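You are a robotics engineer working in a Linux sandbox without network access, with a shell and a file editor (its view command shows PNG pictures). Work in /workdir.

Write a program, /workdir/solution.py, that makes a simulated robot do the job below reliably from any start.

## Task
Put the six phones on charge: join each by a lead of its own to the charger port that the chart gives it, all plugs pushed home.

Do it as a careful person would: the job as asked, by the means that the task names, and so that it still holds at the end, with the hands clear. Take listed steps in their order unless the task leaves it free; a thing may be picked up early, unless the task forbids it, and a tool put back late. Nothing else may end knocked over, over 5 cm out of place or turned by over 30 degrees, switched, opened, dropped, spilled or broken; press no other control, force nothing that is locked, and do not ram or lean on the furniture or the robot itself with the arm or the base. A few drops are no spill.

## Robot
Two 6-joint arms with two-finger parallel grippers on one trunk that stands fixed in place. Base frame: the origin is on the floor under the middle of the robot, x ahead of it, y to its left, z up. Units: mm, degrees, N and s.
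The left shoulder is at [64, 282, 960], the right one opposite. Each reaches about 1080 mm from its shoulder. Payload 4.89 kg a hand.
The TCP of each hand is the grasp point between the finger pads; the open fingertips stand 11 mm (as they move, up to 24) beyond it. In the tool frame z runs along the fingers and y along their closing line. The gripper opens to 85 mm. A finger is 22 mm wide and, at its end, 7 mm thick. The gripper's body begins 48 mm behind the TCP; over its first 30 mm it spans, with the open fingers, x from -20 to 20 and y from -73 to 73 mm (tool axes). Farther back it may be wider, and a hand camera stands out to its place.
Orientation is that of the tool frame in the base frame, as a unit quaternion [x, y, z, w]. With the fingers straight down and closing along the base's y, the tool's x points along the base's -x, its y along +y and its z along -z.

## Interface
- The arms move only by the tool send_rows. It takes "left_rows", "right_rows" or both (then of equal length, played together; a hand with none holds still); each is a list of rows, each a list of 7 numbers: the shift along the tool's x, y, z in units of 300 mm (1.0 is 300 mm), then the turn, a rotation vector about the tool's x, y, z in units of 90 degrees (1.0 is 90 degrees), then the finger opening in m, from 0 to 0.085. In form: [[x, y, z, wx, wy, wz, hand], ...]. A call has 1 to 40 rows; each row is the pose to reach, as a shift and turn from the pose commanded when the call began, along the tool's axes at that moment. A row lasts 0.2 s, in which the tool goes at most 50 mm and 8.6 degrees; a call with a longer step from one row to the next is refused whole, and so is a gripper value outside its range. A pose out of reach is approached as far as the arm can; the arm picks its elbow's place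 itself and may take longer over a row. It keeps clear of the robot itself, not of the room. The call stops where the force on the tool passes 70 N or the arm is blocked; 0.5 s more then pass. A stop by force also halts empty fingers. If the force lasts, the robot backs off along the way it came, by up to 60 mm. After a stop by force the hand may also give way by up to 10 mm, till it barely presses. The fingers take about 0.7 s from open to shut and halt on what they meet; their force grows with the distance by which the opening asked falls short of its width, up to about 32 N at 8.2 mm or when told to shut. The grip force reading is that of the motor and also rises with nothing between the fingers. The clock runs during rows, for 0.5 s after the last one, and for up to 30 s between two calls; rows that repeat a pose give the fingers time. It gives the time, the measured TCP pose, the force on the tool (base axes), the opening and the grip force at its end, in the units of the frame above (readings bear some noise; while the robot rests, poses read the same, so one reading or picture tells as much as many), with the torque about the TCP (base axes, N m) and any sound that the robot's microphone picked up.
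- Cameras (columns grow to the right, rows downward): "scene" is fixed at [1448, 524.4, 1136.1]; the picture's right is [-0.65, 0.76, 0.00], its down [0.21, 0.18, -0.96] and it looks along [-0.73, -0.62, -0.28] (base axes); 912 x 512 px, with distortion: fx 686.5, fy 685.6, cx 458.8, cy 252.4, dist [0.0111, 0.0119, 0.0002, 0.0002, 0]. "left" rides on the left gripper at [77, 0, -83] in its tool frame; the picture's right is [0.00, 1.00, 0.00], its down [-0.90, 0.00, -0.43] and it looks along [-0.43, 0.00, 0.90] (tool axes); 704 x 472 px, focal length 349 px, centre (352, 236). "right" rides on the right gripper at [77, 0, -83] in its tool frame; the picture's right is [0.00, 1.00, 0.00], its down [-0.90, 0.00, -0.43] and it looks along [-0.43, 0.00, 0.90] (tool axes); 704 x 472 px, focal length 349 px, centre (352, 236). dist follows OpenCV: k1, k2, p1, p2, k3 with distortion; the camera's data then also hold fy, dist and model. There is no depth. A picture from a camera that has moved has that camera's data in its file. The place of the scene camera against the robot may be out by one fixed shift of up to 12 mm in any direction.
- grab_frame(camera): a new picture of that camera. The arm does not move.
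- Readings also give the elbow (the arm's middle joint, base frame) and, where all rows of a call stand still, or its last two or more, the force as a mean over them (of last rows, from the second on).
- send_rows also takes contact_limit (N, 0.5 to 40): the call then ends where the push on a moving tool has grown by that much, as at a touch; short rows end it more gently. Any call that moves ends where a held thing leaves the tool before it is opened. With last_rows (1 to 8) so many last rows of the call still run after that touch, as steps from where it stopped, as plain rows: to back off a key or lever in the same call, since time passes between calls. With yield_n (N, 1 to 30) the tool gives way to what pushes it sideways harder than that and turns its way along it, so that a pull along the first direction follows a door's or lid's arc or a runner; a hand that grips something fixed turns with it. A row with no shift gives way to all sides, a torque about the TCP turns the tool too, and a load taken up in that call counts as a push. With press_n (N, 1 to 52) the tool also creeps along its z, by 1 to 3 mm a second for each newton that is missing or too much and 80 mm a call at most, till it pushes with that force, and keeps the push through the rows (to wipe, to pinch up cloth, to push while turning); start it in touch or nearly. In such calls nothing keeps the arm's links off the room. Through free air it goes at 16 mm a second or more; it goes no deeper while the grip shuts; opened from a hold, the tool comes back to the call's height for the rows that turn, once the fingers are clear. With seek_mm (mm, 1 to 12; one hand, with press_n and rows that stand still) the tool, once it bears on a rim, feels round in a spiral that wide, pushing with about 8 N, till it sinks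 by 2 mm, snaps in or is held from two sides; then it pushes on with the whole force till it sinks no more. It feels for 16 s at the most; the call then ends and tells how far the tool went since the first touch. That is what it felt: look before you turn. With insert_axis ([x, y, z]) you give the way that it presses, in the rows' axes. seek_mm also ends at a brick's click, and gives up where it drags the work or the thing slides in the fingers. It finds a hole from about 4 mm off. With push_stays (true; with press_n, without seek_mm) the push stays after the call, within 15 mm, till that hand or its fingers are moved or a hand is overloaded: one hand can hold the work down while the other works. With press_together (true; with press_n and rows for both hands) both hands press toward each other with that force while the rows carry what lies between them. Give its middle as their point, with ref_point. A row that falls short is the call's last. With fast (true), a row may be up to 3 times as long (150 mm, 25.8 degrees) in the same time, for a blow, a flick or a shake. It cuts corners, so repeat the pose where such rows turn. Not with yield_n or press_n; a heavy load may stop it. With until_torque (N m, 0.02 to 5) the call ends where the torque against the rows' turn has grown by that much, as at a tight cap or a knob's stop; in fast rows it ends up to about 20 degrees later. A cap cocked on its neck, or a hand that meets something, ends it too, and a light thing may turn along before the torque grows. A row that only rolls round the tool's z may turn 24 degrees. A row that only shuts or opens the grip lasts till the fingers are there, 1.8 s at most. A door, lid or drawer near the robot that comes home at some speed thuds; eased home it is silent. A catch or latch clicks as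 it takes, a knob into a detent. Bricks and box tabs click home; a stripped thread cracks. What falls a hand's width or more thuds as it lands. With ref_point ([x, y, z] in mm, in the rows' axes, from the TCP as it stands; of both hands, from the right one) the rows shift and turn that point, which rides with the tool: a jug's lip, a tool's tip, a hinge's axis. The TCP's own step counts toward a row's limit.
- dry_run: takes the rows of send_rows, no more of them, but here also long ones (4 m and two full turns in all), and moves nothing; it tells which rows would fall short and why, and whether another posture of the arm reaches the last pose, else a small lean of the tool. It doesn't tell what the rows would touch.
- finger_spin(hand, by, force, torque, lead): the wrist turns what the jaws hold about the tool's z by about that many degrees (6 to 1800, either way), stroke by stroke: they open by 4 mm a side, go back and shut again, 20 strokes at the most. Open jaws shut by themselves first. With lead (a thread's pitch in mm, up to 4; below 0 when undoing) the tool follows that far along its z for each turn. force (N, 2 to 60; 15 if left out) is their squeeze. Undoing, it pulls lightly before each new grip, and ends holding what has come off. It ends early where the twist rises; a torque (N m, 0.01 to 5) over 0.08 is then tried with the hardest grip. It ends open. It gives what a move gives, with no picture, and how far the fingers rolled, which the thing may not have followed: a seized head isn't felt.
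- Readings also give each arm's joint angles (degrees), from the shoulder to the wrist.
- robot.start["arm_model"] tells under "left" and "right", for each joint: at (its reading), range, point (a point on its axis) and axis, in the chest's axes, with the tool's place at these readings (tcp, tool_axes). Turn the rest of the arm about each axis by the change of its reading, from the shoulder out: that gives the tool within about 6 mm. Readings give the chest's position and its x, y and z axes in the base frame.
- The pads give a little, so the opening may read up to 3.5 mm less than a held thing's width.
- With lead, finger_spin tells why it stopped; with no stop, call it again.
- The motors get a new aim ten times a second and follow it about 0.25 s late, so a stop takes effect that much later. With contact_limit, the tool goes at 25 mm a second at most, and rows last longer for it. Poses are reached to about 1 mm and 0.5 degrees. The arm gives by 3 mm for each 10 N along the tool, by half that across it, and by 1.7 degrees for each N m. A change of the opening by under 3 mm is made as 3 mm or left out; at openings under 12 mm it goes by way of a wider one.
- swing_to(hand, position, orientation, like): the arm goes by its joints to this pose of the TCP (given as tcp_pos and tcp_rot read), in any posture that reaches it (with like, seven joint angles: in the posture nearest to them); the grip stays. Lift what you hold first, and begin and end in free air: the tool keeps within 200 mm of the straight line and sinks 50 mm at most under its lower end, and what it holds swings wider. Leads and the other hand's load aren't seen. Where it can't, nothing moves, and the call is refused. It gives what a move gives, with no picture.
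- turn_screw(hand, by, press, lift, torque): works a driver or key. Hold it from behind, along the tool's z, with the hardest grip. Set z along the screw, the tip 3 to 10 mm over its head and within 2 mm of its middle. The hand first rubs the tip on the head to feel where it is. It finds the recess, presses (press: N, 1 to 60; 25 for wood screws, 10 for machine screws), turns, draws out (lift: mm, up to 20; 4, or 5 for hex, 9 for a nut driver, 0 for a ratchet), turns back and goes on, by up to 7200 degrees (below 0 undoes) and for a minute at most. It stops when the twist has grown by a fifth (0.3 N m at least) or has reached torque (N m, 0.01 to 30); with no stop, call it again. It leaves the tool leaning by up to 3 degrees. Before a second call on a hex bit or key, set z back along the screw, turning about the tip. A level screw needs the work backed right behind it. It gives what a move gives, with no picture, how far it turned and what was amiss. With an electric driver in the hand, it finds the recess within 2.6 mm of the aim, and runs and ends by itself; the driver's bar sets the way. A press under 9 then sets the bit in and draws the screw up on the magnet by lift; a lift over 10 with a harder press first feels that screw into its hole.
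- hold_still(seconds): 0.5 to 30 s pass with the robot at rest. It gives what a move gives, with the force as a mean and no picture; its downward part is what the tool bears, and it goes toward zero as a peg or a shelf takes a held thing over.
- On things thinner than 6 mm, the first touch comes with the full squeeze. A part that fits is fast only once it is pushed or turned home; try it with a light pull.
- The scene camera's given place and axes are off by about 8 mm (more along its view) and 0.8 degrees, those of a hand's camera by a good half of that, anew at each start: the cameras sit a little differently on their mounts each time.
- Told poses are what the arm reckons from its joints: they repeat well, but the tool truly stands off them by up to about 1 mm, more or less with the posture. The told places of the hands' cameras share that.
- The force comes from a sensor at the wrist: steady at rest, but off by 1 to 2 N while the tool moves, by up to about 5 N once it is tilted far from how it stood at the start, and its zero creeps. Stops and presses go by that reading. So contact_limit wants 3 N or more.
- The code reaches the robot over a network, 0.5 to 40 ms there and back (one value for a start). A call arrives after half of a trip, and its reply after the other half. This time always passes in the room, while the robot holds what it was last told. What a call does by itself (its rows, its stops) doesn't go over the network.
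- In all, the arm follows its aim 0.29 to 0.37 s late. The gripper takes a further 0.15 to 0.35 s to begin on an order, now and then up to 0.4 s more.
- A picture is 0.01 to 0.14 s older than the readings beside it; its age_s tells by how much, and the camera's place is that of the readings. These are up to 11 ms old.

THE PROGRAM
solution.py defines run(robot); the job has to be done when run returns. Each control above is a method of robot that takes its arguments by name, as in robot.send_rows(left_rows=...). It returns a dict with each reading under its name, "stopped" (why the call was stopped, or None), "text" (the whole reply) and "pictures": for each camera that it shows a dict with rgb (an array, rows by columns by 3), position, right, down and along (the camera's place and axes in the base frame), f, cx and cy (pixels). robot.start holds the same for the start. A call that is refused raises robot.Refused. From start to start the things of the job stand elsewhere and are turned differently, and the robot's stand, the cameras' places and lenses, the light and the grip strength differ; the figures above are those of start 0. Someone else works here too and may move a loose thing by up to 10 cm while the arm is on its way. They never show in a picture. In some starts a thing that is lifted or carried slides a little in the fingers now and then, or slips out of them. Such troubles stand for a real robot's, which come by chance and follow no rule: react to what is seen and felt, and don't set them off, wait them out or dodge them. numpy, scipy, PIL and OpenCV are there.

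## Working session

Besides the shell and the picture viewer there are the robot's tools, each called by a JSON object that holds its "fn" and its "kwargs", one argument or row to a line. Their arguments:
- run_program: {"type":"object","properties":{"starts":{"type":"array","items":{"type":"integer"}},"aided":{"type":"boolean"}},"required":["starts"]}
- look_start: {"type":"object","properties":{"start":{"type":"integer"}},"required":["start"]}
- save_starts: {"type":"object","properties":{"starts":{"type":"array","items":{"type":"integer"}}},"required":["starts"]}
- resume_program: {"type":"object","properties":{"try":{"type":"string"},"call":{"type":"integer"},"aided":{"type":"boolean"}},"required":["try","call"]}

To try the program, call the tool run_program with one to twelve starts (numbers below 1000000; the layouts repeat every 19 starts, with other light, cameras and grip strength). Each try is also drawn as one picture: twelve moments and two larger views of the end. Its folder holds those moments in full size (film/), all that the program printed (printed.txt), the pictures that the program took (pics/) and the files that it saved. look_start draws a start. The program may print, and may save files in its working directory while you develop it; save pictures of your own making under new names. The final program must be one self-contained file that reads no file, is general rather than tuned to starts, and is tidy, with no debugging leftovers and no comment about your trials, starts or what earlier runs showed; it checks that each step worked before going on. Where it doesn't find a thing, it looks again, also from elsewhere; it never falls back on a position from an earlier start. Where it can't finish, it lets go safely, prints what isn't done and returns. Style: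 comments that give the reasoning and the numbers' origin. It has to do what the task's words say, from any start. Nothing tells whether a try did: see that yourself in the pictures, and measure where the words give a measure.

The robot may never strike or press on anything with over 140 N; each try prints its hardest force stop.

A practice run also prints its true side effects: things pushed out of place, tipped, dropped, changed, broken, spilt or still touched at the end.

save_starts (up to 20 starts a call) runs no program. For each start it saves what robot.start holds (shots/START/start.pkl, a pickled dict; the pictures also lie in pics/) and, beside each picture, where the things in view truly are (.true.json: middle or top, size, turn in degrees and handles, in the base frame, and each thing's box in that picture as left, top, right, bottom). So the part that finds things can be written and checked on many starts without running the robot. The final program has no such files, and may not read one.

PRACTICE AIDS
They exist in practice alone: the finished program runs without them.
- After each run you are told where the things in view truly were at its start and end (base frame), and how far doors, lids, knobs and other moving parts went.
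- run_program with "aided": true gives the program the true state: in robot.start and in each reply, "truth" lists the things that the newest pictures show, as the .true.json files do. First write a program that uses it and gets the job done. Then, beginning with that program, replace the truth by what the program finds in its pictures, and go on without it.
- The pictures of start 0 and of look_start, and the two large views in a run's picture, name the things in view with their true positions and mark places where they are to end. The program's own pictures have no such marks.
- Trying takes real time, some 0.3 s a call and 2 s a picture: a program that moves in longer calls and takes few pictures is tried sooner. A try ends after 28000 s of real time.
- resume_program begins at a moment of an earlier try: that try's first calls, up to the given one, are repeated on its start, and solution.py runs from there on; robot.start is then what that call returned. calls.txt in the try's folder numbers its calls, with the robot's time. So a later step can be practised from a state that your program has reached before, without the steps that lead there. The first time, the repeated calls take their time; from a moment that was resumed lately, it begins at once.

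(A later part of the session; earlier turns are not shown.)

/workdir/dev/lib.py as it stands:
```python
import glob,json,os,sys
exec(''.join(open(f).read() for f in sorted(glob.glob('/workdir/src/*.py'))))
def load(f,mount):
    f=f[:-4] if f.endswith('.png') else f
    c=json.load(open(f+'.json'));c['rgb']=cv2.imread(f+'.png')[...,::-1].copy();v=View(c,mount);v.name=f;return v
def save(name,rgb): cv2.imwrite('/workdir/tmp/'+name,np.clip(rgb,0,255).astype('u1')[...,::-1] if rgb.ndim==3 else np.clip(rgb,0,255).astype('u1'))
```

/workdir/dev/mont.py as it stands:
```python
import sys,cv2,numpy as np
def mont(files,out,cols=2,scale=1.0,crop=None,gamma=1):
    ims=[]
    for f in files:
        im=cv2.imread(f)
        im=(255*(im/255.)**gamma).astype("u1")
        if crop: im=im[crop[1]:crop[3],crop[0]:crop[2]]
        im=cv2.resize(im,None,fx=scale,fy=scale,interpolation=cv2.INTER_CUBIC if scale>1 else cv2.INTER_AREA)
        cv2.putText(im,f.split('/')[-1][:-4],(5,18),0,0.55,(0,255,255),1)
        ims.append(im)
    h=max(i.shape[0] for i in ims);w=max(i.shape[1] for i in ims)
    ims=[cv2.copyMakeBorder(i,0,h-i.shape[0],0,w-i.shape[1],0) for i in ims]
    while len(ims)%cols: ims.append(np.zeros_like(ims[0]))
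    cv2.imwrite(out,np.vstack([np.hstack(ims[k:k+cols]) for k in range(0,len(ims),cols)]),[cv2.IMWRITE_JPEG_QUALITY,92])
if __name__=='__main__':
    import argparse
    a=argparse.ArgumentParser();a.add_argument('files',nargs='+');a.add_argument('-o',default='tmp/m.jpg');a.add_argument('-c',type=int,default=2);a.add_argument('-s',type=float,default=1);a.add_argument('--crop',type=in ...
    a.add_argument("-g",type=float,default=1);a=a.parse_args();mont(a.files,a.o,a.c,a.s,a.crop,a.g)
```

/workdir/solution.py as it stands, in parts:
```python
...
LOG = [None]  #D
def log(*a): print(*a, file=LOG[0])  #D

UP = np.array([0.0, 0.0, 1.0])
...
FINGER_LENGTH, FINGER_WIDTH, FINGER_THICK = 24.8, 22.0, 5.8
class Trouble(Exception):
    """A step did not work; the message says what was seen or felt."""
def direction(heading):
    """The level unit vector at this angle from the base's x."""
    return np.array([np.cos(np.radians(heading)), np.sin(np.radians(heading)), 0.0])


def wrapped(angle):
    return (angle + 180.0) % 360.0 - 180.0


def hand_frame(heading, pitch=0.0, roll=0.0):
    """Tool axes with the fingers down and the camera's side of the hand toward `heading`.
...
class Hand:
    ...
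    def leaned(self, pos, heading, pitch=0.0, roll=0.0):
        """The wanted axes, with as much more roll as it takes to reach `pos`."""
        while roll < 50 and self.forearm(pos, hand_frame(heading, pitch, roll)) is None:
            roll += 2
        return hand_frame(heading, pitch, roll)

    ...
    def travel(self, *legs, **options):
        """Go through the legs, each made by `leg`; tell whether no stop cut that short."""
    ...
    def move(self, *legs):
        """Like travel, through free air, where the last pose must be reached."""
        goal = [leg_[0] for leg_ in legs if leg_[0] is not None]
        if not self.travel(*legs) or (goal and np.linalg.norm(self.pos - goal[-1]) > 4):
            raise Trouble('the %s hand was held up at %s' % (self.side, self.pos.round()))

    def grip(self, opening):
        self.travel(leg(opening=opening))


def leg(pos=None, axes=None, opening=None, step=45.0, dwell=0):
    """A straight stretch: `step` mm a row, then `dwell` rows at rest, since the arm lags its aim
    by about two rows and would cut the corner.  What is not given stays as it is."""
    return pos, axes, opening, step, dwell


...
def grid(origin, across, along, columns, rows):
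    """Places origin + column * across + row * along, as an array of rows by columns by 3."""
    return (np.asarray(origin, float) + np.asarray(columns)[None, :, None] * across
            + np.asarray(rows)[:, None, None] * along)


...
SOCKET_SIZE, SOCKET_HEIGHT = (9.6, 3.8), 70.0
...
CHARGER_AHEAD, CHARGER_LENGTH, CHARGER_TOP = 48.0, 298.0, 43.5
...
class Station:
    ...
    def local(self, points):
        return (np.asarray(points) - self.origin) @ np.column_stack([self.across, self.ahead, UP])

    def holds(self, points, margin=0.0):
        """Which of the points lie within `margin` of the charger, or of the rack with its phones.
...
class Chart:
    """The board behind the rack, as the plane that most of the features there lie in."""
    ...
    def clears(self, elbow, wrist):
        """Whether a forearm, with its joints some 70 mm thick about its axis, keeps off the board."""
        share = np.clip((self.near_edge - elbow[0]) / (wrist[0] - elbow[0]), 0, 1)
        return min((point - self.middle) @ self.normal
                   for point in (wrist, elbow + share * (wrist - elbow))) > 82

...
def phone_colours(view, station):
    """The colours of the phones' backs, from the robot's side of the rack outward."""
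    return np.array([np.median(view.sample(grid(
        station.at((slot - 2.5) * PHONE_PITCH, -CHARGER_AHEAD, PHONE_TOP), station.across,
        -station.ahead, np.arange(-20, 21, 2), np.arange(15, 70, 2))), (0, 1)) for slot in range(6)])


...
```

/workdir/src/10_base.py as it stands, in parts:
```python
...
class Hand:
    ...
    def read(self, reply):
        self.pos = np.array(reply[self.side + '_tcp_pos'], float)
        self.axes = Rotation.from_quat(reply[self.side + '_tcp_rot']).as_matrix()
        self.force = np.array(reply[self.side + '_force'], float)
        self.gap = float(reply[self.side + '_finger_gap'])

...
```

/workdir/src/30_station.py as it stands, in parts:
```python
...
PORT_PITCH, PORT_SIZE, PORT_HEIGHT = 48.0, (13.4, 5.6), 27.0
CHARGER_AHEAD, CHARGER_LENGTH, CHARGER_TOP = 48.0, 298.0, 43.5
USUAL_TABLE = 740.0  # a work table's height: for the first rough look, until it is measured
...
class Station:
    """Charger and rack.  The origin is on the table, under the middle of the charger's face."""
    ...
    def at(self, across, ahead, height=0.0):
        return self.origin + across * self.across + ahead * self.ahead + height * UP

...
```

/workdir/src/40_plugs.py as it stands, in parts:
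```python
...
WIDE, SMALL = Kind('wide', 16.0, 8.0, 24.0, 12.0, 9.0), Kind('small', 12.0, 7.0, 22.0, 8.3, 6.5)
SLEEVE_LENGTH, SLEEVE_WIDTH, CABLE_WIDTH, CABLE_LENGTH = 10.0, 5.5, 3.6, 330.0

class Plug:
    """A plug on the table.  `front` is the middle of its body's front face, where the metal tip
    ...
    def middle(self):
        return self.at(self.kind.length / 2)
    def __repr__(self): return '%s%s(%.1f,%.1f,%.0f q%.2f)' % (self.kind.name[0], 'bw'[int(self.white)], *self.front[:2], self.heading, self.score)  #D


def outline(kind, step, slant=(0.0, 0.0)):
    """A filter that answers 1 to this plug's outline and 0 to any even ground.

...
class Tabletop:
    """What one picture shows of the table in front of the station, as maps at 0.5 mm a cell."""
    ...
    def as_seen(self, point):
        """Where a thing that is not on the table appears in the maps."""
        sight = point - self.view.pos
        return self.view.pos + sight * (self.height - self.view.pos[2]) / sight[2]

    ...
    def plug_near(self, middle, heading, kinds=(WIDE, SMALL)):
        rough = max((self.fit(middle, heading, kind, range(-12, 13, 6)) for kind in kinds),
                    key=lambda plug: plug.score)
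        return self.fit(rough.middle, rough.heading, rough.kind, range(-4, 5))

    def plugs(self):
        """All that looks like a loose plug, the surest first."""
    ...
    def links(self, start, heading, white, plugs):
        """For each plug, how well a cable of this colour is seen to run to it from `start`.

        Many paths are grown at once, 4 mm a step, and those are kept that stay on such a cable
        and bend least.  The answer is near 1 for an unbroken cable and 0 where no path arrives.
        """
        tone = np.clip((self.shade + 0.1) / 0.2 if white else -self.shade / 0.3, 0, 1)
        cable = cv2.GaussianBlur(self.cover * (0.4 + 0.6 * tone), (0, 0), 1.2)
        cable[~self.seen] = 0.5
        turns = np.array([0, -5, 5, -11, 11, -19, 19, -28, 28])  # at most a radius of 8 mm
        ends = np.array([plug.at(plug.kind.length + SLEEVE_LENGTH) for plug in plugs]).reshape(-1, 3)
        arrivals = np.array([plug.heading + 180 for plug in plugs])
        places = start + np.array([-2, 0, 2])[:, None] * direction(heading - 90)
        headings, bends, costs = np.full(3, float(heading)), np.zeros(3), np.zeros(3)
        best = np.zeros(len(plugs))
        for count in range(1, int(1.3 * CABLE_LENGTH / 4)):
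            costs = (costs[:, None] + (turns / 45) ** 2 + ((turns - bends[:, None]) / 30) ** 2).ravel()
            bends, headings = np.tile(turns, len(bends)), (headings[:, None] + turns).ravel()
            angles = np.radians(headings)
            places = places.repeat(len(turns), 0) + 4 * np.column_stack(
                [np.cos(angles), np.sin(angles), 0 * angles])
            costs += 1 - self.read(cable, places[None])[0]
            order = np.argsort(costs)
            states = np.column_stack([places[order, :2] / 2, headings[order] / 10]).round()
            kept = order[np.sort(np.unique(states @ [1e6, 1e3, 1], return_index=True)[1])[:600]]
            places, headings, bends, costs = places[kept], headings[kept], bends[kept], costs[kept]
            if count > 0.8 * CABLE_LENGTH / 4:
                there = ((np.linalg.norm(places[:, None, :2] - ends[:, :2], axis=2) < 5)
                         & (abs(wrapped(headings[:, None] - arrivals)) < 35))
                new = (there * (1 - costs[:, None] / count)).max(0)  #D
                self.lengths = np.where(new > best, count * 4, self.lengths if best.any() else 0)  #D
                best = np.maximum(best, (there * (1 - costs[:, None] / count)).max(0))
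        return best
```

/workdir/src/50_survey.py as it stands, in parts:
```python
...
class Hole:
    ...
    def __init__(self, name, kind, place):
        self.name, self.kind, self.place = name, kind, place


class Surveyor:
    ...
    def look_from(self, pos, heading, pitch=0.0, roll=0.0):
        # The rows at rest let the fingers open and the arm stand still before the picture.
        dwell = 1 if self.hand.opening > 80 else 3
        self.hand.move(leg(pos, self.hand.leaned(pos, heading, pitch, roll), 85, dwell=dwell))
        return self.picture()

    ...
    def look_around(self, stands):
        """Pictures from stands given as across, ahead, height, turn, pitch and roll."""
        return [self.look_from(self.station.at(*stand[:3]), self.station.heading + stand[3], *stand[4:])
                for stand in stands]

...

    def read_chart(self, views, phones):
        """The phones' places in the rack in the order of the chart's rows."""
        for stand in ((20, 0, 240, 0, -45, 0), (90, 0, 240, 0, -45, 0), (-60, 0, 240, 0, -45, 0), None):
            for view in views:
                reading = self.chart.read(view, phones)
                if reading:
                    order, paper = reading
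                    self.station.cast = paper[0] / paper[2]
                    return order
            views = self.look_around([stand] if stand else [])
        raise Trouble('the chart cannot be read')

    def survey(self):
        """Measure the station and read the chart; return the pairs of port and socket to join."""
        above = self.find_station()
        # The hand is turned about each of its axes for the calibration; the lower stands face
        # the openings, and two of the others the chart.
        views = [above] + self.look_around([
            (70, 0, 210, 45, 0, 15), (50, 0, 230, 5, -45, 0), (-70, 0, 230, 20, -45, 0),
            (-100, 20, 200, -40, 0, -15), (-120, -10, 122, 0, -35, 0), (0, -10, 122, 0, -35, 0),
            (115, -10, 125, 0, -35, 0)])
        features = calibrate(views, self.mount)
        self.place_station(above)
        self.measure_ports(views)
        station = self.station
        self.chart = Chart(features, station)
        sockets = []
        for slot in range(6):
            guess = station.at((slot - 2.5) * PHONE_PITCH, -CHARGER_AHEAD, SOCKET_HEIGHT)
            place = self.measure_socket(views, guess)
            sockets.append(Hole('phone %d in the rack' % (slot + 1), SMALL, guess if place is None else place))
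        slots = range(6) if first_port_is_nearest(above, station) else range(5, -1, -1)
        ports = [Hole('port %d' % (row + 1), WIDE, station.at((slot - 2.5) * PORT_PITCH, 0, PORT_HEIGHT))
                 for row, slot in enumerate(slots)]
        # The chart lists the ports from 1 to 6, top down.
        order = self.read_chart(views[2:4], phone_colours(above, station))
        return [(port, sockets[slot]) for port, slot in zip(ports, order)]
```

```bash
cd /workdir; cut -c1-330 runs/014_start5/log.txt | grep -v "picture" | tail -48 | grep -v "^    r" ; tail -12 runs/014_start5/log.txt | cut -c1-150; python dev/mont.py $(ls runs/014_start5/pics/*_right.png | sed -n '4,5p;10,12p') -c 3 -s 0.6 -o tmp/m.png
```

```text
    l 6 aim [ 520.  460. 1100.] at [ 519.7  459.8 1100. ] F [ 0.6  0.2 -0.1] gap 85.0 t 1.9  
rack (0.5803110003471375, (array([ 802.4, -128.3,  815. ]), np.float64(90.0)))
calibration 2918 913 [-5.8 -3.5  2.1] [ 4.5 -0.4 -3.9] median px 0.25
rack (0.5616462230682373, (array([ 794.6, -122.7,  815. ]), np.float64(90.0)))
ports [(array([-119.8,   -3.3,   26.5]), 0.94), (array([-71.8,  -3.3,  26.5]), 0.84), (array([-23.8,  -3.5,  26.2]), 0.9), (array([24. , -2.7, 27. ]), 0.89), (array([72.2, -3.7, 25.8]), 0.85), (array([120.8,  -4. ,  25.5]), 0.78)]
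station [794.9 -78.1 739.3] 89.84673479397475
chart 396 [ 781.6 -331.2  889.4] [-5.2 96.4 26.2] [ 612.7 -376.7  838.4] [ 988.  -306.7 1079.1]
socket [-194.5  -48.3   70. ] 1.32
socket [-116.8  -48.    70. ] 0.37
socket [-39. -48.  70.] 0.48
socket [ 39.3 -48.   70. ] 0.61
socket [117.2 -48.   70. ] 0.44
socket [195.2 -48.   70. ] 0.5
inks [35.8 14.1]
chart rows 0.4701778 [4 2 5 3 0 1] [2.7 0.  1.2 2.4 0.5 0.2] [ 7.5  4.1  8.2 10.7  5.9  4.1] [230.  220.6 212.3]
touch 782.9000000000001 0.6
touch 783.1 1.2
touch 739.0 0.6
    r 9 aim [684.9 -92.8 812.8] at [684.7 -93.1 812.9] F [-0.2  0.   0.6] gap 0.0 t 31.8  
    r 9 aim [684.9 -92.8 800.8] at [684.9 -93.1 807.7] F [-0.6  0.   1.2] gap 0.0 t 33.7 stopped in row 7 (right hand): the force on the tool changed 
touch 782.9000000000001 0.6
    r 1 aim [684.9 -92.8 832.8] at [684.8 -92.9 832.4] F [ 0.   0.  -0.2] gap 0.0 t 34.6  
    r 8 aim [904.9 -93.4 812.8] at [905.  -93.4 812.6] F [-0.5  0.   0.3] gap 0.0 t 36.8  
    r 8 aim [904.9 -93.4 800.8] at [905.2 -93.4 807.9] F [ 0.  -0.1  1.5] gap 0.0 t 38.6 stopped in row 7 (right hand): the force on the tool changed 
touch 783.1 1.2
    r 1 aim [904.9 -93.4 832.8] at [904.6 -93.5 832.5] F [0.  0.2 0.1] gap 0.0 t 39.6  
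    r 11 aim [604.9 -97.6 771.3] at [604.2 -97.9 771. ] F [ 0.  -0.1  0.4] gap 0.0 t 42.5  
    r 10 aim [604.9 -97.6 757.3] at [604.4 -97.8 763.8] F [0.3 0.2 1. ] gap 0.0 t 44.6 stopped in row 8 (right hand): the force on the tool changed by
touch 739.0 0.6
    r 3 aim [604.9 -97.6 859.3] at [605.1 -97.5 859.3] F [ 0.2 -0.1 -0.2] gap 0.0 t 45.9  
```

View /workdir/tmp/m.png

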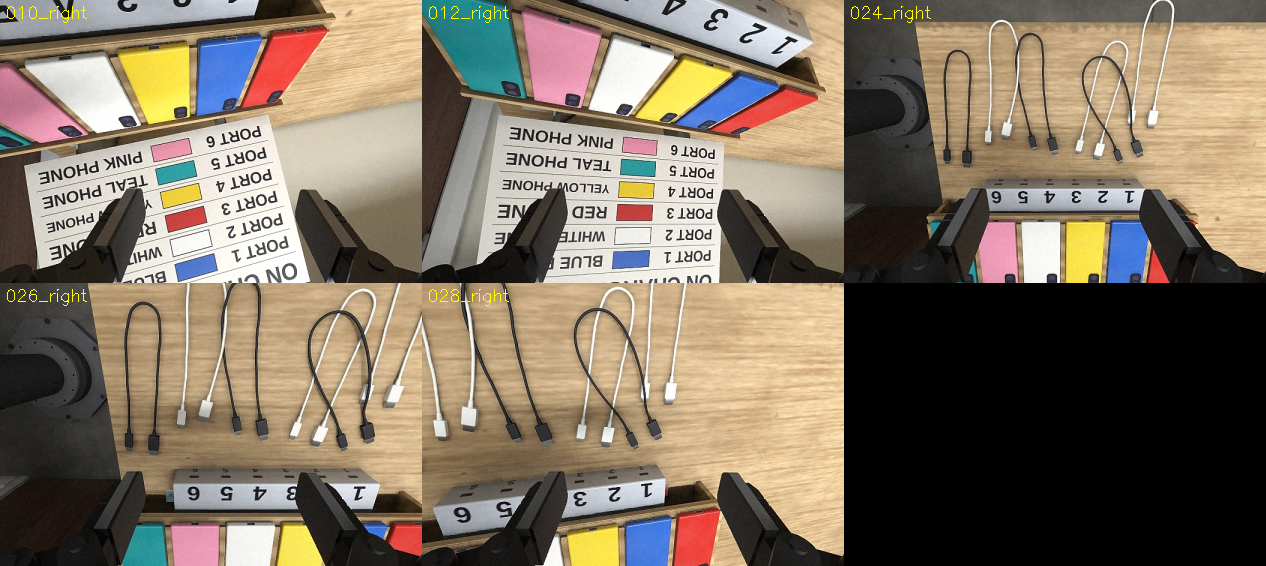

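```bash
cd /workdir; sed -i 's/CHARGER_AHEAD, CHARGER_LENGTH, CHARGER_TOP = 48.0, 298.0, 43.5/CHARGER_AHEAD, CHARGER_LENGTH, CHARGER_TOP = 48.0, 298.0, 44.0/' src/30_station.py; cat > dev/t_link.py <<'E'
exec(open('dev/lib.py').read())
np.set_printoptions(precision=2)
D=pickle.load(open('runs/014_start5/truth.pkl','rb'));st=Station(D['origin'],D['heading']);st.cast=D['cast']
v=load(sorted(glob.glob('runs/014_start5/pics/*_right.png'))[9],D['mount']);t0=time.time();tt=Tabletop(v,st);P=tt.plugs();print(time.time()-t0,P)
S=[p for p in P if p.kind is SMALL];t0=time.time()
for p in P:
    if p.kind is WIDE: print(p,tt.links(p.at(34),p.heading,p.white,S),tt.lengths)
print(time.time()-t0,S)
save('m.png',np.vstack([255*tt.cover[::-1]*(0.5+0.5*tt.on_table[::-1]),128+120*tt.shade[::-1]])[::2,::2])
E
python dev/t_link.py
```

```text
2.158381462097168 [ww(688.5,11.8,73 q0.78), sw(824.4,-19.4,78 q0.77), ww(861.8,-27.7,78 q0.77), sw(655.5,-1.3,82 q0.76), ww(957.7,33.1,87 q0.76), wb(778.9,-18.1,103 q0.74), sb(740.9,-11.6,103 q0.73), wb(940.8,-22.4,115 q0.72), sb(573.6,-38.0,82 q0.68), sw(919.1,35.7,86 q0.66), sb(905.1,-35.7,116 q0.65), wb(610.7,-39.2,81 q0.51), sw(716.9,146.1,268 q0.50), sw(715.7,100.6,253 q0.40), sw(895.1,105.1,80 q0.39), sw(843.1,81.6,263 q0.38), sw(869.9,14.4,76 q0.36)]
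ww(688.5,11.8,73 q0.78) [0.   0.94 0.   0.   0.   0.   0.   0.   0.   0.   0.  ] [  0 360   0   0   0   0   0   0   0   0   0]
ww(861.8,-27.7,78 q0.77) [0.92 0.   0.   0.   0.   0.   0.   0.   0.   0.   0.  ] [360   0   0   0   0   0   0   0   0   0   0]
ww(957.7,33.1,87 q0.76) [0.   0.   0.   0.   0.94 0.   0.   0.   0.   0.   0.  ] [  0   0   0   0 356   0   0   0   0   0   0]
wb(778.9,-18.1,103 q0.74) [0. 0. 0. 0. 0. 0. 0. 0. 0. 0. 0.] [0 0 0 0 0 0 0 0 0 0 0]
wb(940.8,-22.4,115 q0.72) [0.   0.   0.   0.   0.   0.88 0.   0.   0.   0.   0.  ] [  0   0   0   0   0 352   0   0   0   0   0]
wb(610.7,-39.2,81 q0.51) [0.   0.   0.   0.89 0.   0.   0.   0.   0.   0.   0.  ] [  0   0   0 352   0   0   0   0   0   0   0]
0.6502909660339355 [sw(824.4,-19.4,78 q0.77), sw(655.5,-1.3,82 q0.76), sb(740.9,-11.6,103 q0.73), sb(573.6,-38.0,82 q0.68), sw(919.1,35.7,86 q0.66), sb(905.1,-35.7,116 q0.65), sw(716.9,146.1,268 q0.50), sw(715.7,100.6,253 q0.40), sw(895.1,105.1,80 q0.39), sw(843.1,81.6,263 q0.38), sw(869.9,14.4,76 q0.36)]
```

View /workdir/tmp/m.png

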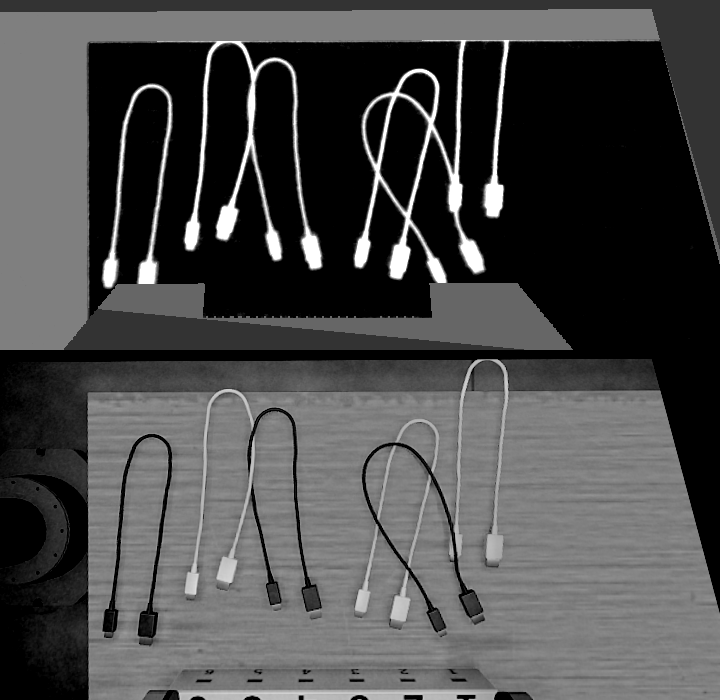

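```bash
cd /workdir; python - <<'E'
p='src/40_plugs.py';s=open(p).read()
s=s.replace("cable[~self.seen] = 0.5","cable[~self.seen | (self.on_table == 0)] = 0.55  # a cable may or may not be there")
s=s.replace("3.6, 330.0","3.6, 355.0").replace("int(1.3 * CABLE_LENGTH / 4)","int(1.25 * CABLE_LENGTH / 4)")
s=''.join(l for l in s.splitlines(True) if 'self.lengths' not in l and 'new = (there' not in l)
open(p,'w').write(s)
p='src/50_survey.py';s=open(p).read()
s=s.replace('''        self.name, self.kind, self.place = name, kind, place
''','''        self.name, self.kind, self.place = name, kind, place
        self.plug = None  # the plug that sits in it, as that was seen on the table
''')
s=s.replace('''    def read_chart(self''','''    def feel_height(self):
        """Touch the charger's top between two numbers: the hand's own reckoning of heights is up
        to 1 mm off, and the fingers have to stop just short of the table."""
        station, hand = self.station, self.hand
        top = station.at(0, -18, CHARGER_TOP + FINGER_LENGTH)
        hand.move(leg(top + 60 * UP, hand_frame(station.heading), 0, dwell=2), leg(top + 5 * UP, dwell=2))
        if hand.travel(leg(top - 5 * UP, step=1.5), contact_limit=4):
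            raise Trouble("the charger's top is not where it was seen")
        log('felt', hand.pos[2] - top[2])  #D
        station.origin[2] += hand.pos[2] - top[2]
        hand.move(leg(top + 60 * UP))

    def read_chart(self''')
s=s.replace('''        self.chart = Chart(features, station)
''','''        self.chart = Chart(features, station)
        phones = phone_colours(above, station)
''').replace('''        slots = range(6) if first''','''        order = self.read_chart(views[2:4], phones)
        self.feel_height()
        for socket in sockets:
            socket.place[2] = station.table + SOCKET_HEIGHT
        slots = range(6) if first''').replace('''        order = self.read_chart(views[2:4], phone_colours(above, station))
''','')
open(p,'w').write(s)
E
sed -i 's/,tt.lengths//' dev/t_link.py; python dev/t_link.py | cut -c1-100
cat > src/60_skills.py <<'E'


# --------------------------------------------------------------------------- handling a plug

HAND_HEADINGS = (35.0, 215.0)  # within the wrist's last joint, and half a turn wide
CARRY_HEIGHT = 92.0  # of the fingertips: over the phones and the cables that hang from them
GIVE = 0.42  # mm that the hand gives for each N along a plug, as read after pushes

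# The gripper as boxes: half width, half depth less half the opening, and the span along the tool.
HULL = [(11, 9, 0, 22), (11, 13, -13, 16), (14, 35, -48, -13), (20, 60, -78, -48),
        (40, 35, -150, -78), (55, 45, -300, -150)]


class Hold:
    """A plug in the fingers.  `front` is the middle of its body's front face in the tool's axes;
    the plug is level when the hand has this pitch and roll."""

    def __init__(self, plug, front, pitch, roll=0.0):
        self.plug, self.kind = plug, plug.kind
        self.front, self.pitch, self.roll = front, pitch, roll


def tip_pose(corner, heading, pitch, roll, opening):
    """The hand's pose with the front edge of its fingertips centred over `corner`, and the
    lower of the two at that height."""
    axes = hand_frame(heading, pitch, roll)
    tilt = (opening / 2 + FINGER_THICK) * np.sin(np.radians(roll))
    return corner + tilt * UP - axes @ [-FINGER_WIDTH / 2, 0, FINGER_LENGTH], axes


class Grasp:
    """A way to take a plug by its flanks: `turn` off its heading, with this pitch and roll."""

    def __init__(self, plug, turn, pitch, roll, table):
        self.plug, self.turn, self.pitch, self.roll = plug, turn, pitch, roll
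        kind, skew = plug.kind, np.radians(abs(turn))
        self.heading = HAND_HEADINGS[0] + (plug.heading + turn - HAND_HEADINGS[0]) % 180
        self.reversed = abs(wrapped(self.heading - plug.heading)) > 90
        self.opening = kind.width * np.cos(skew) + 30 * np.sin(skew) + 8
        # The fingers stay 3 mm short of the plug's front, and more where they lean over it.
        lead = min(3 + 18 * np.tan(np.radians(pitch)), kind.length / 2) - kind.length / 2
        corner = np.append(plug.middle[:2], table + 0.4) + lead * direction(self.heading)
        self.pos, self.axes = tip_pose(corner, self.heading, pitch, roll, self.opening)
        # When rolled, the upper finger must still meet 3 mm of the flank.
        self.bites = ((self.opening + kind.width) / 2 + FINGER_THICK) * np.sin(np.radians(roll)) < kind.height - 3


class Handler(Surveyor):
    """The things that the hand can do with one plug."""

    def __init__(self, robot):
        super().__init__(robot)
        self.hold = None
        self.bias = np.zeros(3)  # by how much the holes were felt to lie off their seen places

    def fits(self, pos, axes, opening):
        """Whether the arm reaches this pose, clear of the chart, the furniture and the table."""
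        forearm = self.hand.forearm(pos, axes)
        if forearm is None or not self.chart.clears(*forearm):
            return False
        hull = pos + np.array([[x * width, y * (depth + opening / 2), z]
                               for width, depth, back, front in HULL for x in (-1, 1)
                               for y in (-1, 0, 1) for z in np.linspace(back, front, 4)]) @ axes.T
        return not self.station.holds(hull, 0.5).any()

    def rise(self):
        """Lift the hand to the carrying height, leaning it where the reach asks for that."""
        hand = self.hand
        lift = self.station.table + CARRY_HEIGHT + FINGER_LENGTH - hand.pos[2]
        if lift > 0:
            away = -hand.axes[:, 2] * lift / max(-hand.axes[2, 2], 0.6)
            hand.move(leg(hand.pos + 0.15 * lift * UP, step=8), leg(hand.pos + away, step=30))

    def above(self, pos, heading, pitch=0.0, roll=0.0):
        """The leg to the carrying height over a pose."""
        over = np.append(pos[:2], self.station.table + CARRY_HEIGHT + FINGER_LENGTH)
        return leg(over, self.hand.leaned(over, heading, pitch, roll), step=35)

    def close_look(self, point):
        """Look at a place on the table from 200 mm, with the open fingers over all cables."""
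        heading = self.station.heading
        for roll in range(0, 50, 4):
            axes = hand_frame(heading, 0, roll)
            pos = point - (105 + 1.5 * roll) * axes[:, 2]
            if self.hand.forearm(pos, axes) is not None:
                break
        return Tabletop(self.look_from(pos, heading, 0, roll), self.station)

    def plan_grasp(self, plug, pitches, most_turn, most_roll):
        """The least skewed grasp within these bounds that the arm can make, or None."""
        choices = itertools.product(range(-most_turn, most_turn + 1, 5), pitches, range(0, most_roll + 1, 2))
        for turn, pitch, roll in sorted(choices, key=lambda c: c[0] ** 2 + c[1] ** 2 / 2 + 6 * c[2] ** 2):
            grasp = Grasp(plug, turn, pitch, roll, self.station.table)
            if grasp.bites and self.fits(grasp.pos, grasp.axes, grasp.opening):
                return grasp
        return None

    def take(self, grasp):
        """Pick a plug off the table."""
        hand, kind = self.hand, grasp.plug.kind
        log('take', grasp.plug, grasp.turn, grasp.pitch, grasp.roll)  #D
        # The fingers come down shut, right over the plug, and open only there.  So they part the
        # cables that hang about instead of landing on them.
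        over = grasp.pos + (kind.height + 1.5) * UP
        hand.move(leg(grasp.pos - 85 * grasp.axes[:, 2] + 10 * UP, grasp.axes, 0, dwell=2),
                  leg(over + 8 * UP, step=30, dwell=1))
        hand.travel(leg(over, step=3), contact_limit=4)
        hand.grip(grasp.opening)
        if not hand.travel(leg(grasp.pos, step=2), contact_limit=4):
            # They stand on something; if that is a cable, they can pass over it and still bite.
            if hand.pos[2] - grasp.pos[2] > CABLE_WIDTH + 1:
                raise Trouble('something lies beside the %s plug' % kind.name)
            hand.travel(leg(hand.pos + 0.4 * UP))
        for _ in range(2):
            hand.grip(0)
            if hand.gap < kind.width + 2.2 or hand.pos[2] > grasp.pos[2] + 2:
                break
            # A cable is caught along with the plug: take the plug above it.
            hand.grip(grasp.opening)
            hand.travel(leg(grasp.pos + CABLE_WIDTH * UP))
        if not -1.5 < hand.gap - kind.width < 2.2:
            raise Trouble('the fingers closed to %.1f mm on the %s plug' % (hand.gap, kind.name))
        # The pads turn the plug about its middle until it lies square between them.
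        level = hand_frame(grasp.heading, grasp.pitch)
        corner = hand.pos + hand.axes @ [-FINGER_WIDTH / 2, 0, FINGER_LENGTH]
        middle = np.append(grasp.plug.middle[:2], self.station.table + kind.height / 2)
        front = level.T @ (middle - kind.length / 2 * direction(grasp.heading) - corner)
        self.hold = Hold(grasp.plug, front * [1, 0, 1] + [-FINGER_WIDTH / 2, 0, FINGER_LENGTH], grasp.pitch)
        self.source = grasp
        log('hold', self.hold.front, hand.gap)  #D
        self.rise()
        if abs(hand.gap - kind.width) > 1.5:
            raise Trouble('the %s plug does not sit square in the fingers' % kind.name)

    def put_down(self, grasp):
        """Lay the held plug where that grasp would find it."""
        hand = self.hand
        log('put down', grasp.plug)  #D
        hand.move(self.above(grasp.pos, grasp.heading, grasp.pitch, grasp.roll),
                  leg(grasp.pos + 12 * UP, grasp.axes, step=25, dwell=1))
        hand.travel(leg(grasp.pos - UP, step=2), contact_limit=4)
        self.let_go()

    def let_go(self):
        self.hand.grip(min(self.hand.gap + 9, 85))
        self.hold = None
        self.rise()

    def rake(self, plug, stroke):
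        """Push a plug that is out of a grasp's reach toward the robot, with the back of a finger.

        The hand leans so far for this that only the nearer finger comes down to the table.  Its
        flat back also turns the plug, best so that its cable's end points away from the robot.
        """
        hand, kind = self.hand, plug.kind
        choices = itertools.product((-20, -10, 0), range(0, 26, 5), range(6, 52, 3))
        for turn, pitch, roll in sorted(choices, key=lambda c: c[1] / 2 + c[2] + c[0] / 2):
            heading = np.clip(plug.heading + turn, 65, 115)
            skew = np.radians(abs(wrapped(heading - plug.heading)))
            gap = (kind.width / 2 + 20 * np.sin(skew) + kind.height * np.tan(np.radians(roll))
                   + FINGER_THICK + 4)
            corner = np.append(plug.middle[:2], self.station.table + 1.2) - 6 * direction(heading)
            start, axes = tip_pose(corner + gap * direction(heading - 90), heading, pitch, roll, 0)
            end = start - (stroke + gap - kind.width / 2 - FINGER_THICK) * direction(heading - 90)
            if self.fits(start, axes, 0) and self.fits(end, axes, 0):
                break
        else:
            raise Trouble('the %s plug at %s is out of reach' % (kind.name, plug.middle.round()))
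        log('rake', plug, heading, pitch, roll, stroke)  #D
        hand.move(leg(start - 80 * axes[:, 2] + 25 * UP, axes, 0, dwell=2),
                  leg(start + 12 * UP, step=25, dwell=1))
        if not hand.travel(leg(start, step=3), contact_limit=4):
            end[2] = hand.pos[2] + 0.5
        hand.travel(leg(end, step=5), contact_limit=8)
        hand.travel(leg(hand.pos + 6 * direction(heading - 90) + 3 * UP, step=4))
        self.rise()

    def seat_pose(self, hole, front, pitch, roll):
        """The hand's pose when a plug that it holds so is home in this hole."""
        axes = hand_frame(self.station.heading, pitch, roll)
        return hole.place - axes @ front, axes

    def pitches_for(self, hole):
        """With which pitches of the hand a plug from the table can be put into this hole."""
        good = []
        for pitch in (0, 5, 10, 15):
            front = np.array([-14.0, 0, 21]) - [0.3 * pitch, 0, 0]
            seat, axes = self.seat_pose(hole, front, pitch, 0)
            before = seat + (hole.kind.tip_length + 5) * self.station.ahead
            forearms = [self.hand.forearm(pos, hand_frame(self.station.heading, pitch, 1)) for pos in (seat, before)]
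            if all(forearm is not None and self.chart.clears(*forearm) for forearm in forearms):
                good.append(pitch)
        return good

    def push(self, force, rows):
        """Push the held plug along its axis; return whether it snapped in."""
        hand, heard = self.hand, len(self.hand.sounds)
        hand.travel(leg(dwell=rows - 1), press_n=force,
                    insert_axis=[float(part) for part in hand.aim_axes.T @ -self.station.ahead])
        # The commanded pose now lies deeper than the hand, by what the arm gives.
        hand.aim = hand.pos - GIVE * (hand.force @ self.station.ahead) * self.station.ahead
        return any('snap' in sound for sound in hand.sounds[heard:])

    def insert(self, hole):
        """Put the held plug into the hole and push it home; the fingers stay shut."""
        hand, station, hold = self.hand, self.station, self.hold
        seat, axes = self.seat_pose(hole, hold.front, hold.pitch, hold.roll)
        before = seat + self.bias + (hold.kind.tip_length + 4) * station.ahead
        log('insert', hole.name, seat, self.bias)  #D
        # It comes down well in front and slides in level, under whatever hangs there.
        outside = before + 30 * station.ahead
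        legs = [leg(outside, hand.leaned(outside, station.heading, hold.pitch, hold.roll), step=25, dwell=1)]
        if not hold.roll:
            legs.insert(0, self.above(outside, station.heading, hold.pitch))
        hand.move(*legs)
        # An opening's funnel takes a plug from 1.1 mm off, so tries 1.6 mm apart leave no gap.
        for aside, up in ((0, 0), (1, 0), (-1, 0), (0, 1), (0, -1), (1, 1), (-1, 1), (1, -1), (-1, -1), (0, 2)):
            start = before + 1.6 * (aside * station.across + up * UP)
            if np.linalg.norm(hand.pos - start) < 15:
                hand.travel(leg(hand.pos + ((start - hand.pos) @ station.ahead) * station.ahead, step=6, dwell=1))
            hand.move(leg(start, axes, step=8, dwell=2))
            snapped = self.push(10, 7)
            depth = hold.kind.tip_length - (hand.pos - seat) @ station.ahead
            log('  try', aside, up, 'depth %.1f' % depth, snapped)  #D
            if depth > 2.2 and not snapped:
                snapped = self.push(21, 6)
                log('  hard depth %.1f' % (hold.kind.tip_length - (hand.pos - seat) @ station.ahead), snapped)  #D
            if snapped:
                hand.travel(leg(hand.pos, step=4, dwell=1))
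                log('SEATED', hole.name, (aside, up), 'off', hand.pos - seat, 'F', hand.force)  #D
                self.bias += 0.5 * (start - before)
                return
        hand.travel(leg(hand.pos + 25 * station.ahead, step=6))
        raise Trouble('the plug does not go into %s' % hole.name)

    def regrip_leaning(self):
        """Take the seated plug anew with the hand leaning outward, and draw it out again.

        A plug picked off the table lies square to the fingers, so the hand must be upright to put
        it in, and upright it does not reach the farthest holes.  At 28 degrees the pads bear on
        two opposite edges of the body, straight across its diagonal, and so do not twist it.
        """
        hand, hold, station = self.hand, self.hold, self.station
        front = hand.pos + hand.axes @ hold.front
        hand.grip(hold.kind.width + 12)
        axes = hand_frame(station.heading, 0, 28)
        # 8.5 mm behind the body's front, the lower finger clears the shelf.
        hand.move(leg(front - axes @ [-19.5, 0, 14], axes, step=5, dwell=2))
        hand.grip(0)
        if abs(hand.gap - np.hypot(hold.kind.width, hold.kind.height)) > 2:
            raise Trouble('the fingers closed to %.1f mm on the seated plug' % hand.gap)
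        self.hold = Hold(hold.plug, hand.axes.T @ (front - hand.pos) * [1, 0, 1], 0, 28)
        heard = len(hand.sounds)
        hand.move(leg(hand.pos + 25 * station.ahead, step=3, dwell=1), leg(hand.pos + 35 * station.ahead + 12 * UP))
        del hand.sounds[heard:]
E
cat > src/70_job.py <<'E'


# ------------------------------------------------------------------------------------ the job

class Job(Handler):
    """Chooses what to do next from fresh pictures, one plug at a time."""

    # Stands for a view of all the leads; the later ones are used when the first did not serve.
    OVERVIEWS = [(-10, 95, 290, 0, 10, 0), (50, 80, 270, 0, 10, 8), (-70, 90, 280, 0, 10, 0)]

    def __init__(self, robot):
        super().__init__(robot)
        self.holes = []
        self.failures = []  # places on the table where a plug could not be taken
        self.last_seen = None  # where the other plug of the lead in hand lay

    def overview(self, attempt):
        view, = self.look_around([self.OVERVIEWS[attempt % len(self.OVERVIEWS)]])
        top = Tabletop(view, self.station)
        # Plugs that are in their holes appear in the picture too, shifted by their height.
        seated = [top.as_seen(hole.place + back * self.station.ahead)
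                  for hole in self.holes if hole.plug for back in (6, 18, 30)]
        plugs = [plug for plug in top.plugs()
                 if all(np.linalg.norm(plug.middle - place) > 11 for place in seated)]
        log('overview', plugs)  #D
        return top, plugs

    def affinities(self, top, start, heading, white, plugs):
        """How surely each of the plugs is the other end of the cable that leaves `start`."""
        links = top.links(start, heading, white, plugs)
        return np.array([(link + plug.score) * (plug.white == white) for link, plug in zip(links, plugs)])

    def first_end(self, top, plugs, kind):
        """Any lead will do; the nearest goes first, so that finished ones hang clear of the rest."""
        def cost(plug):
            failures = sum(np.linalg.norm(plug.middle - place) < 15 for place in self.failures)
            return self.station.local(plug.middle)[0] + 400 * max(0.62 - plug.score, 0) + 60 * failures

        choice = min((plug for plug in plugs if plug.kind is kind and plug.score > 0.45), key=cost, default=None)
        if choice is None:
            raise Trouble('no loose %s plug is to be seen' % kind.name)
        others = [plug for plug in plugs if plug.kind is not kind]
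        affinities = self.affinities(top, choice.cable_end, choice.heading, choice.white, others)
        self.last_seen = others[affinities.argmax()].middle if others and affinities.max() > 1.2 else None
        return choice

    def other_end(self, top, plugs, kind, filled):
        """The loose plug on the lead that sits in `filled`.

        The other loose leads of that colour claim their own ends too, which leaves less doubt.
        """
        white, station = filled.plug.white, self.station
        ends = [plug for plug in plugs if plug.kind is kind and plug.white == white]
        if not ends:
            raise Trouble('no loose %s plug of that colour is to be seen' % kind.name)
        start = top.as_seen(filled.place + (filled.kind.length + SLEEVE_LENGTH) * station.ahead)
        own = self.affinities(top, start, station.heading, white, ends)
        if self.last_seen is not None:
            own += [0.4 * np.exp(-np.linalg.norm(plug.middle - self.last_seen) / 50) for plug in ends]
        table = [own] + [self.affinities(top, plug.cable_end, plug.heading, white, ends) for plug in plugs
                         if plug.kind is not kind and plug.white == white and plug.score > 0.55]
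        log('ends', ends, np.array(table) * 10)  #D
        rows, columns = linear_sum_assignment(table, maximize=True)
        if rows[0] != 0 or own[columns[0]] < 0.6:
            raise Trouble('the other end of the lead in %s is not to be seen' % filled.name)
        self.last_seen = ends[columns[0]].middle
        return ends[columns[0]]

    def free_place(self, top, grasp):
        """Where to lay a plug that was taken askew, so that an upright hand can take it again."""
        station, plug = self.station, grasp.plug
        clutter = cv2.blur(np.where(top.seen & (top.on_table > 0), top.cover, 1).astype(np.float32),
                           (int(42 / top.STEP), int(50 / top.STEP)))
        places = grid(station.at(0, 0, 4), station.across, station.ahead, np.arange(-200, 180, 5),
                      np.arange(35, 170, 5))
        costs = 900 * top.read(clutter, places) + np.linalg.norm(places - plug.middle, axis=2)
        costs[(places - plug.middle) @ station.across > -30] += 300
        places = places.reshape(-1, 3)[np.argsort(costs, axis=None)]
        for middle in places:
            if self.hand.forearm(middle + [8, 4, 20], hand_frame(station.heading)) is None:
                continue
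            for heading in station.heading - np.array([10, 25, 40]):
                # A hand that holds the plug the wrong way round turns it as far as its wrist goes.
                if grasp.reversed:
                    heading = HAND_HEADINGS[int(plug.heading % 360 > 270 or plug.heading % 360 < 90)] + 180
                    heading += 1 if heading < 300 else -1
                laid = Plug(plug.kind, middle - plug.kind.length / 2 * direction(heading), heading, plug.white, 1)
                release = Grasp(laid, 0, grasp.pitch, 0, station.table)
                if self.fits(release.pos, release.axes, release.opening):
                    return release
        raise Trouble('there is no room to lay the plug down')

    def bring_nearer(self, top, plugs, plug):
        """One step toward getting an awkward plug to where it can be taken squarely."""
        grasp = self.plan_grasp(plug, range(0, 46, 5), 25, 10)
        if grasp:
            release = self.free_place(top, grasp)
            self.take(grasp)
            self.put_down(release)
            return release.plug.middle
        stroke = 45.0
        offsets = [self.station.local(other.middle) - self.station.local(plug.middle) for other in plugs]
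        in_the_way = [other for other, (across, ahead, _) in zip(plugs, offsets)
                      if -stroke - 25 < across < -12 and abs(ahead) < 35 and other.score > 0.55]
        if in_the_way:
            self.bring_nearer(top, plugs, self.look_at(in_the_way[0]))
            return plug.middle
        self.rake(plug, stroke)
        return plug.middle - stroke * self.station.across

    def look_at(self, plug):
        """The plug as a close picture shows it now."""
        seen = self.close_look(plug.middle).plug_near(plug.middle, plug.heading, [plug.kind])
        log('close', seen)  #D
        for t in self.truth:  #D
            if 'plug' in t['name'] and np.linalg.norm(t['centre'] - seen.middle) < 15: log('   truth', t['name'], t['centre'] - seen.at((seen.kind.length - seen.kind.tip_length) / 2), (t['yaw'] - 90) % 360, t['tilt'])  #D
        if seen.score < 0.4:
            raise Trouble('the %s plug is not where it was seen' % plug.kind.name)
        return seen

    def spare_hole(self, hole):
        """A free hole of the same kind that an upright hand reaches, the nearest to this one."""
        spares = [other for other in self.holes
                  if other.kind is hole.kind and not other.plug and self.pitches_for(other)]
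        if not spares:
            raise Trouble('%s is out of reach' % hole.name)
        return min(spares, key=lambda other: np.linalg.norm(other.place - hole.place))

    def step(self, hole, partner, attempt):
        """Look, and do the next thing toward filling `hole` from the lead that `partner` is on."""
        top, plugs = self.overview(attempt)
        if partner.plug:
            plug = self.other_end(top, plugs, hole.kind, partner)
        else:
            plug = self.first_end(top, plugs, hole.kind)
        self.failures.append(plug.middle)
        plug = self.look_at(plug)
        target = hole if self.pitches_for(hole) else self.spare_hole(hole)
        grasp = self.plan_grasp(plug, self.pitches_for(target), 10, 6)
        if grasp is None or grasp.reversed:
            place = self.bring_nearer(top, plugs, plug)
            self.last_seen = place if partner.plug else self.last_seen
        else:
            self.take(grasp)
            self.insert(target)
            if target is not hole:
                self.regrip_leaning()
                self.insert(hole)
            hole.plug = plug
            self.let_go()
        self.failures.pop()

    def recover(self):
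        """After a trouble: lay back a plug that is still held, and lift the hand."""
        if self.hold and self.hand.gap > 5:
            self.rise()
            self.put_down(self.source)
        else:
            self.let_go()

    def fill(self, hole, partner):
        troubles = 0
        for _ in range(20):
            try:
                self.step(hole, partner, troubles)
            except Trouble as trouble:
                log('TROUBLE', trouble)  #D
                troubles += 1
                self.recover()
            if hole.plug or troubles > 8:
                break

    def in_working_order(self, pairs):
        """The nearest pairs first.  One whose hole needs a spare hole cannot be the last."""
        pairs = sorted(pairs, key=lambda pair: max(self.station.local(hole.place)[0] for hole in pair))
        easy = [pair for pair in pairs if all(self.pitches_for(hole) for hole in pair)]
        return easy[:-1] + [pair for pair in pairs if pair not in easy] + easy[-1:]

    def work(self):
        pairs = self.survey()
        self.holes = [hole for pair in pairs for hole in pair]
        log('pitches', [(hole.name, self.pitches_for(hole)) for hole in self.holes])  #D
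        for port, socket in self.in_working_order(pairs):
            log('=====', port.name, socket.name)  #D
            self.fill(port, socket)
            if port.plug:
                self.fill(socket, port)
        self.overview(0)


def run(robot):
    LOG[0] = open('log.txt', 'w', buffering=1)  #D
    job = Job(robot)
    try:
        job.work()
    except Trouble as trouble:
        print('Stopped:', trouble)
    print('Not done:', [hole.name for hole in job.holes if not hole.plug], [s for s in job.hand.sounds if 'snap' not in s])
E
python - <<'E'
p='/workdir/src/40_plugs.py';s=open(p).read()
s=s.replace('''        return self.at(self.kind.length / 2)
''','''        return self.at(self.kind.length / 2)

    @property
    def cable_end(self):
        return self.at(self.kind.length + SLEEVE_LENGTH)
''').replace("plug.at(plug.kind.length + SLEEVE_LENGTH) for plug in plugs","plug.cable_end for plug in plugs")
open(p,'w').write(s)
E
cat > dev/build.sh <<'E'
cd /workdir
if [ "$1" = final ]; then cat src/*.py | grep -v '#D$' > solution.py; else cat src/*.py > solution.py; fi
python -m py_compile solution.py && (python -m pyflakes solution.py 2>/dev/null | head)
E
sh dev/build.sh
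```

```text
1.9795031547546387 [ww(688.5,11.8,73 q0.78), sw(824.4,-19.4,78 q0.77), ww(861.8,-27.7,78 q0.77), sw(
ww(688.5,11.8,73 q0.78) [0.   0.93 0.   0.   0.   0.   0.   0.   0.   0.   0.  ]
ww(861.8,-27.7,78 q0.77) [0.92 0.   0.   0.   0.   0.   0.   0.   0.   0.   0.  ]
ww(957.7,33.1,87 q0.76) [0. 0. 0. 0. 0. 0. 0. 0. 0. 0. 0.]
wb(778.9,-18.1,103 q0.74) [0.   0.   0.82 0.   0.   0.   0.   0.   0.   0.   0.  ]
wb(940.8,-22.4,115 q0.72) [0.   0.   0.   0.   0.   0.88 0.   0.   0.   0.   0.  ]
wb(610.7,-39.2,81 q0.51) [0.   0.   0.   0.89 0.   0.   0.   0.   0.   0.   0.  ]
0.6021003723144531 [sw(824.4,-19.4,78 q0.77), sw(655.5,-1.3,82 q0.76), sb(740.9,-11.6,103 q0.73), sb
```

{"fn": "run_program", "kwargs": {
  "starts": [0],
  "aided": true
}}

```text
start 0: the program ran to its end; ended at 1661 s after 993 calls; force stops 0; side effects: none; picture: runs/015_start0/film.png
truly, at the start (base frame, mm): white charging lead middle [959.0, 71.0, 743.0]; wide white plug middle [1016.0, -26.0, 744.0], turned -160.0 degrees; small white plug middle [985.0, -38.0, 743.0], turned -156.0 degrees; black charging lead middle [918.0, 75.0, 743.0]; wide black plug middle [933.0, -40.0, 744.0], turned -174.0 degrees; small black plug middle [888.0, -30.0, 743.0], turned 176.0 degrees; white charging lead middle [819.0, 74.0, 743.0]; wide white plug middle [851.0, -33.0, 744.0], turned -174.0 degrees; small white plug middle [817.0, -38.0, 743.0], turned -178.0 degrees; black charging lead middle [786.0, 133.0, 743.0]; wide black plug middle [790.0, 19.0, 745.0], turned 170.0 degrees; small black plug middle [754.0, 27.0, 743.0], turned 171.0 degrees; white charging lead middle [724.0, 67.0, 742.0]; wide white plug middle [737.0, -45.0, 744.0], turned 177.0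 degrees; small white plug middle [699.0, -43.0, 743.0], turned 177.0 degrees; black charging lead middle [669.0, 177.0, 741.0]
truly, at the end (base frame, mm): white charging lead middle [893.0, 82.0, 743.0]; wide white plug middle [940.0, -32.0, 744.0], turned -177.0 degrees; small white plug middle [806.0, -14.0, 744.0], turned 150.0 degrees; black charging lead middle [874.0, 78.0, 744.0]; wide black plug middle [840.0, -21.0, 745.0], turned 156.0 degrees; small black plug middle [872.0, -33.0, 743.0], turned -171.0 degrees; white charging lead middle [795.0, 6.0, 767.0]; wide white plug middle [867.0, -70.0, 766.0], turned 178.0 degrees; small white plug middle [757.0, -118.0, 809.0], turned 177.0 degrees; black charging lead middle [777.0, -23.0, 784.0]; wide black plug middle [771.0, -70.0, 766.0], turned -180.0 degrees; small black plug middle [835.0, -118.0, 809.0], turned 174.0 degrees; white charging lead middle [638.0, 5.0, 766.0]; wide white plug middle [723.0, -70.0, 766.0], turned -180.0 degrees; small white plug middle [600.0, -118.0, 809.0], turned 180.0 degrees; black charging lead middle [637.0, -5.0, 765.0]
Not done: ['port 1', 'phone 5 in the rack', 'port 3', 'phone 6 in the rack'] []
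```

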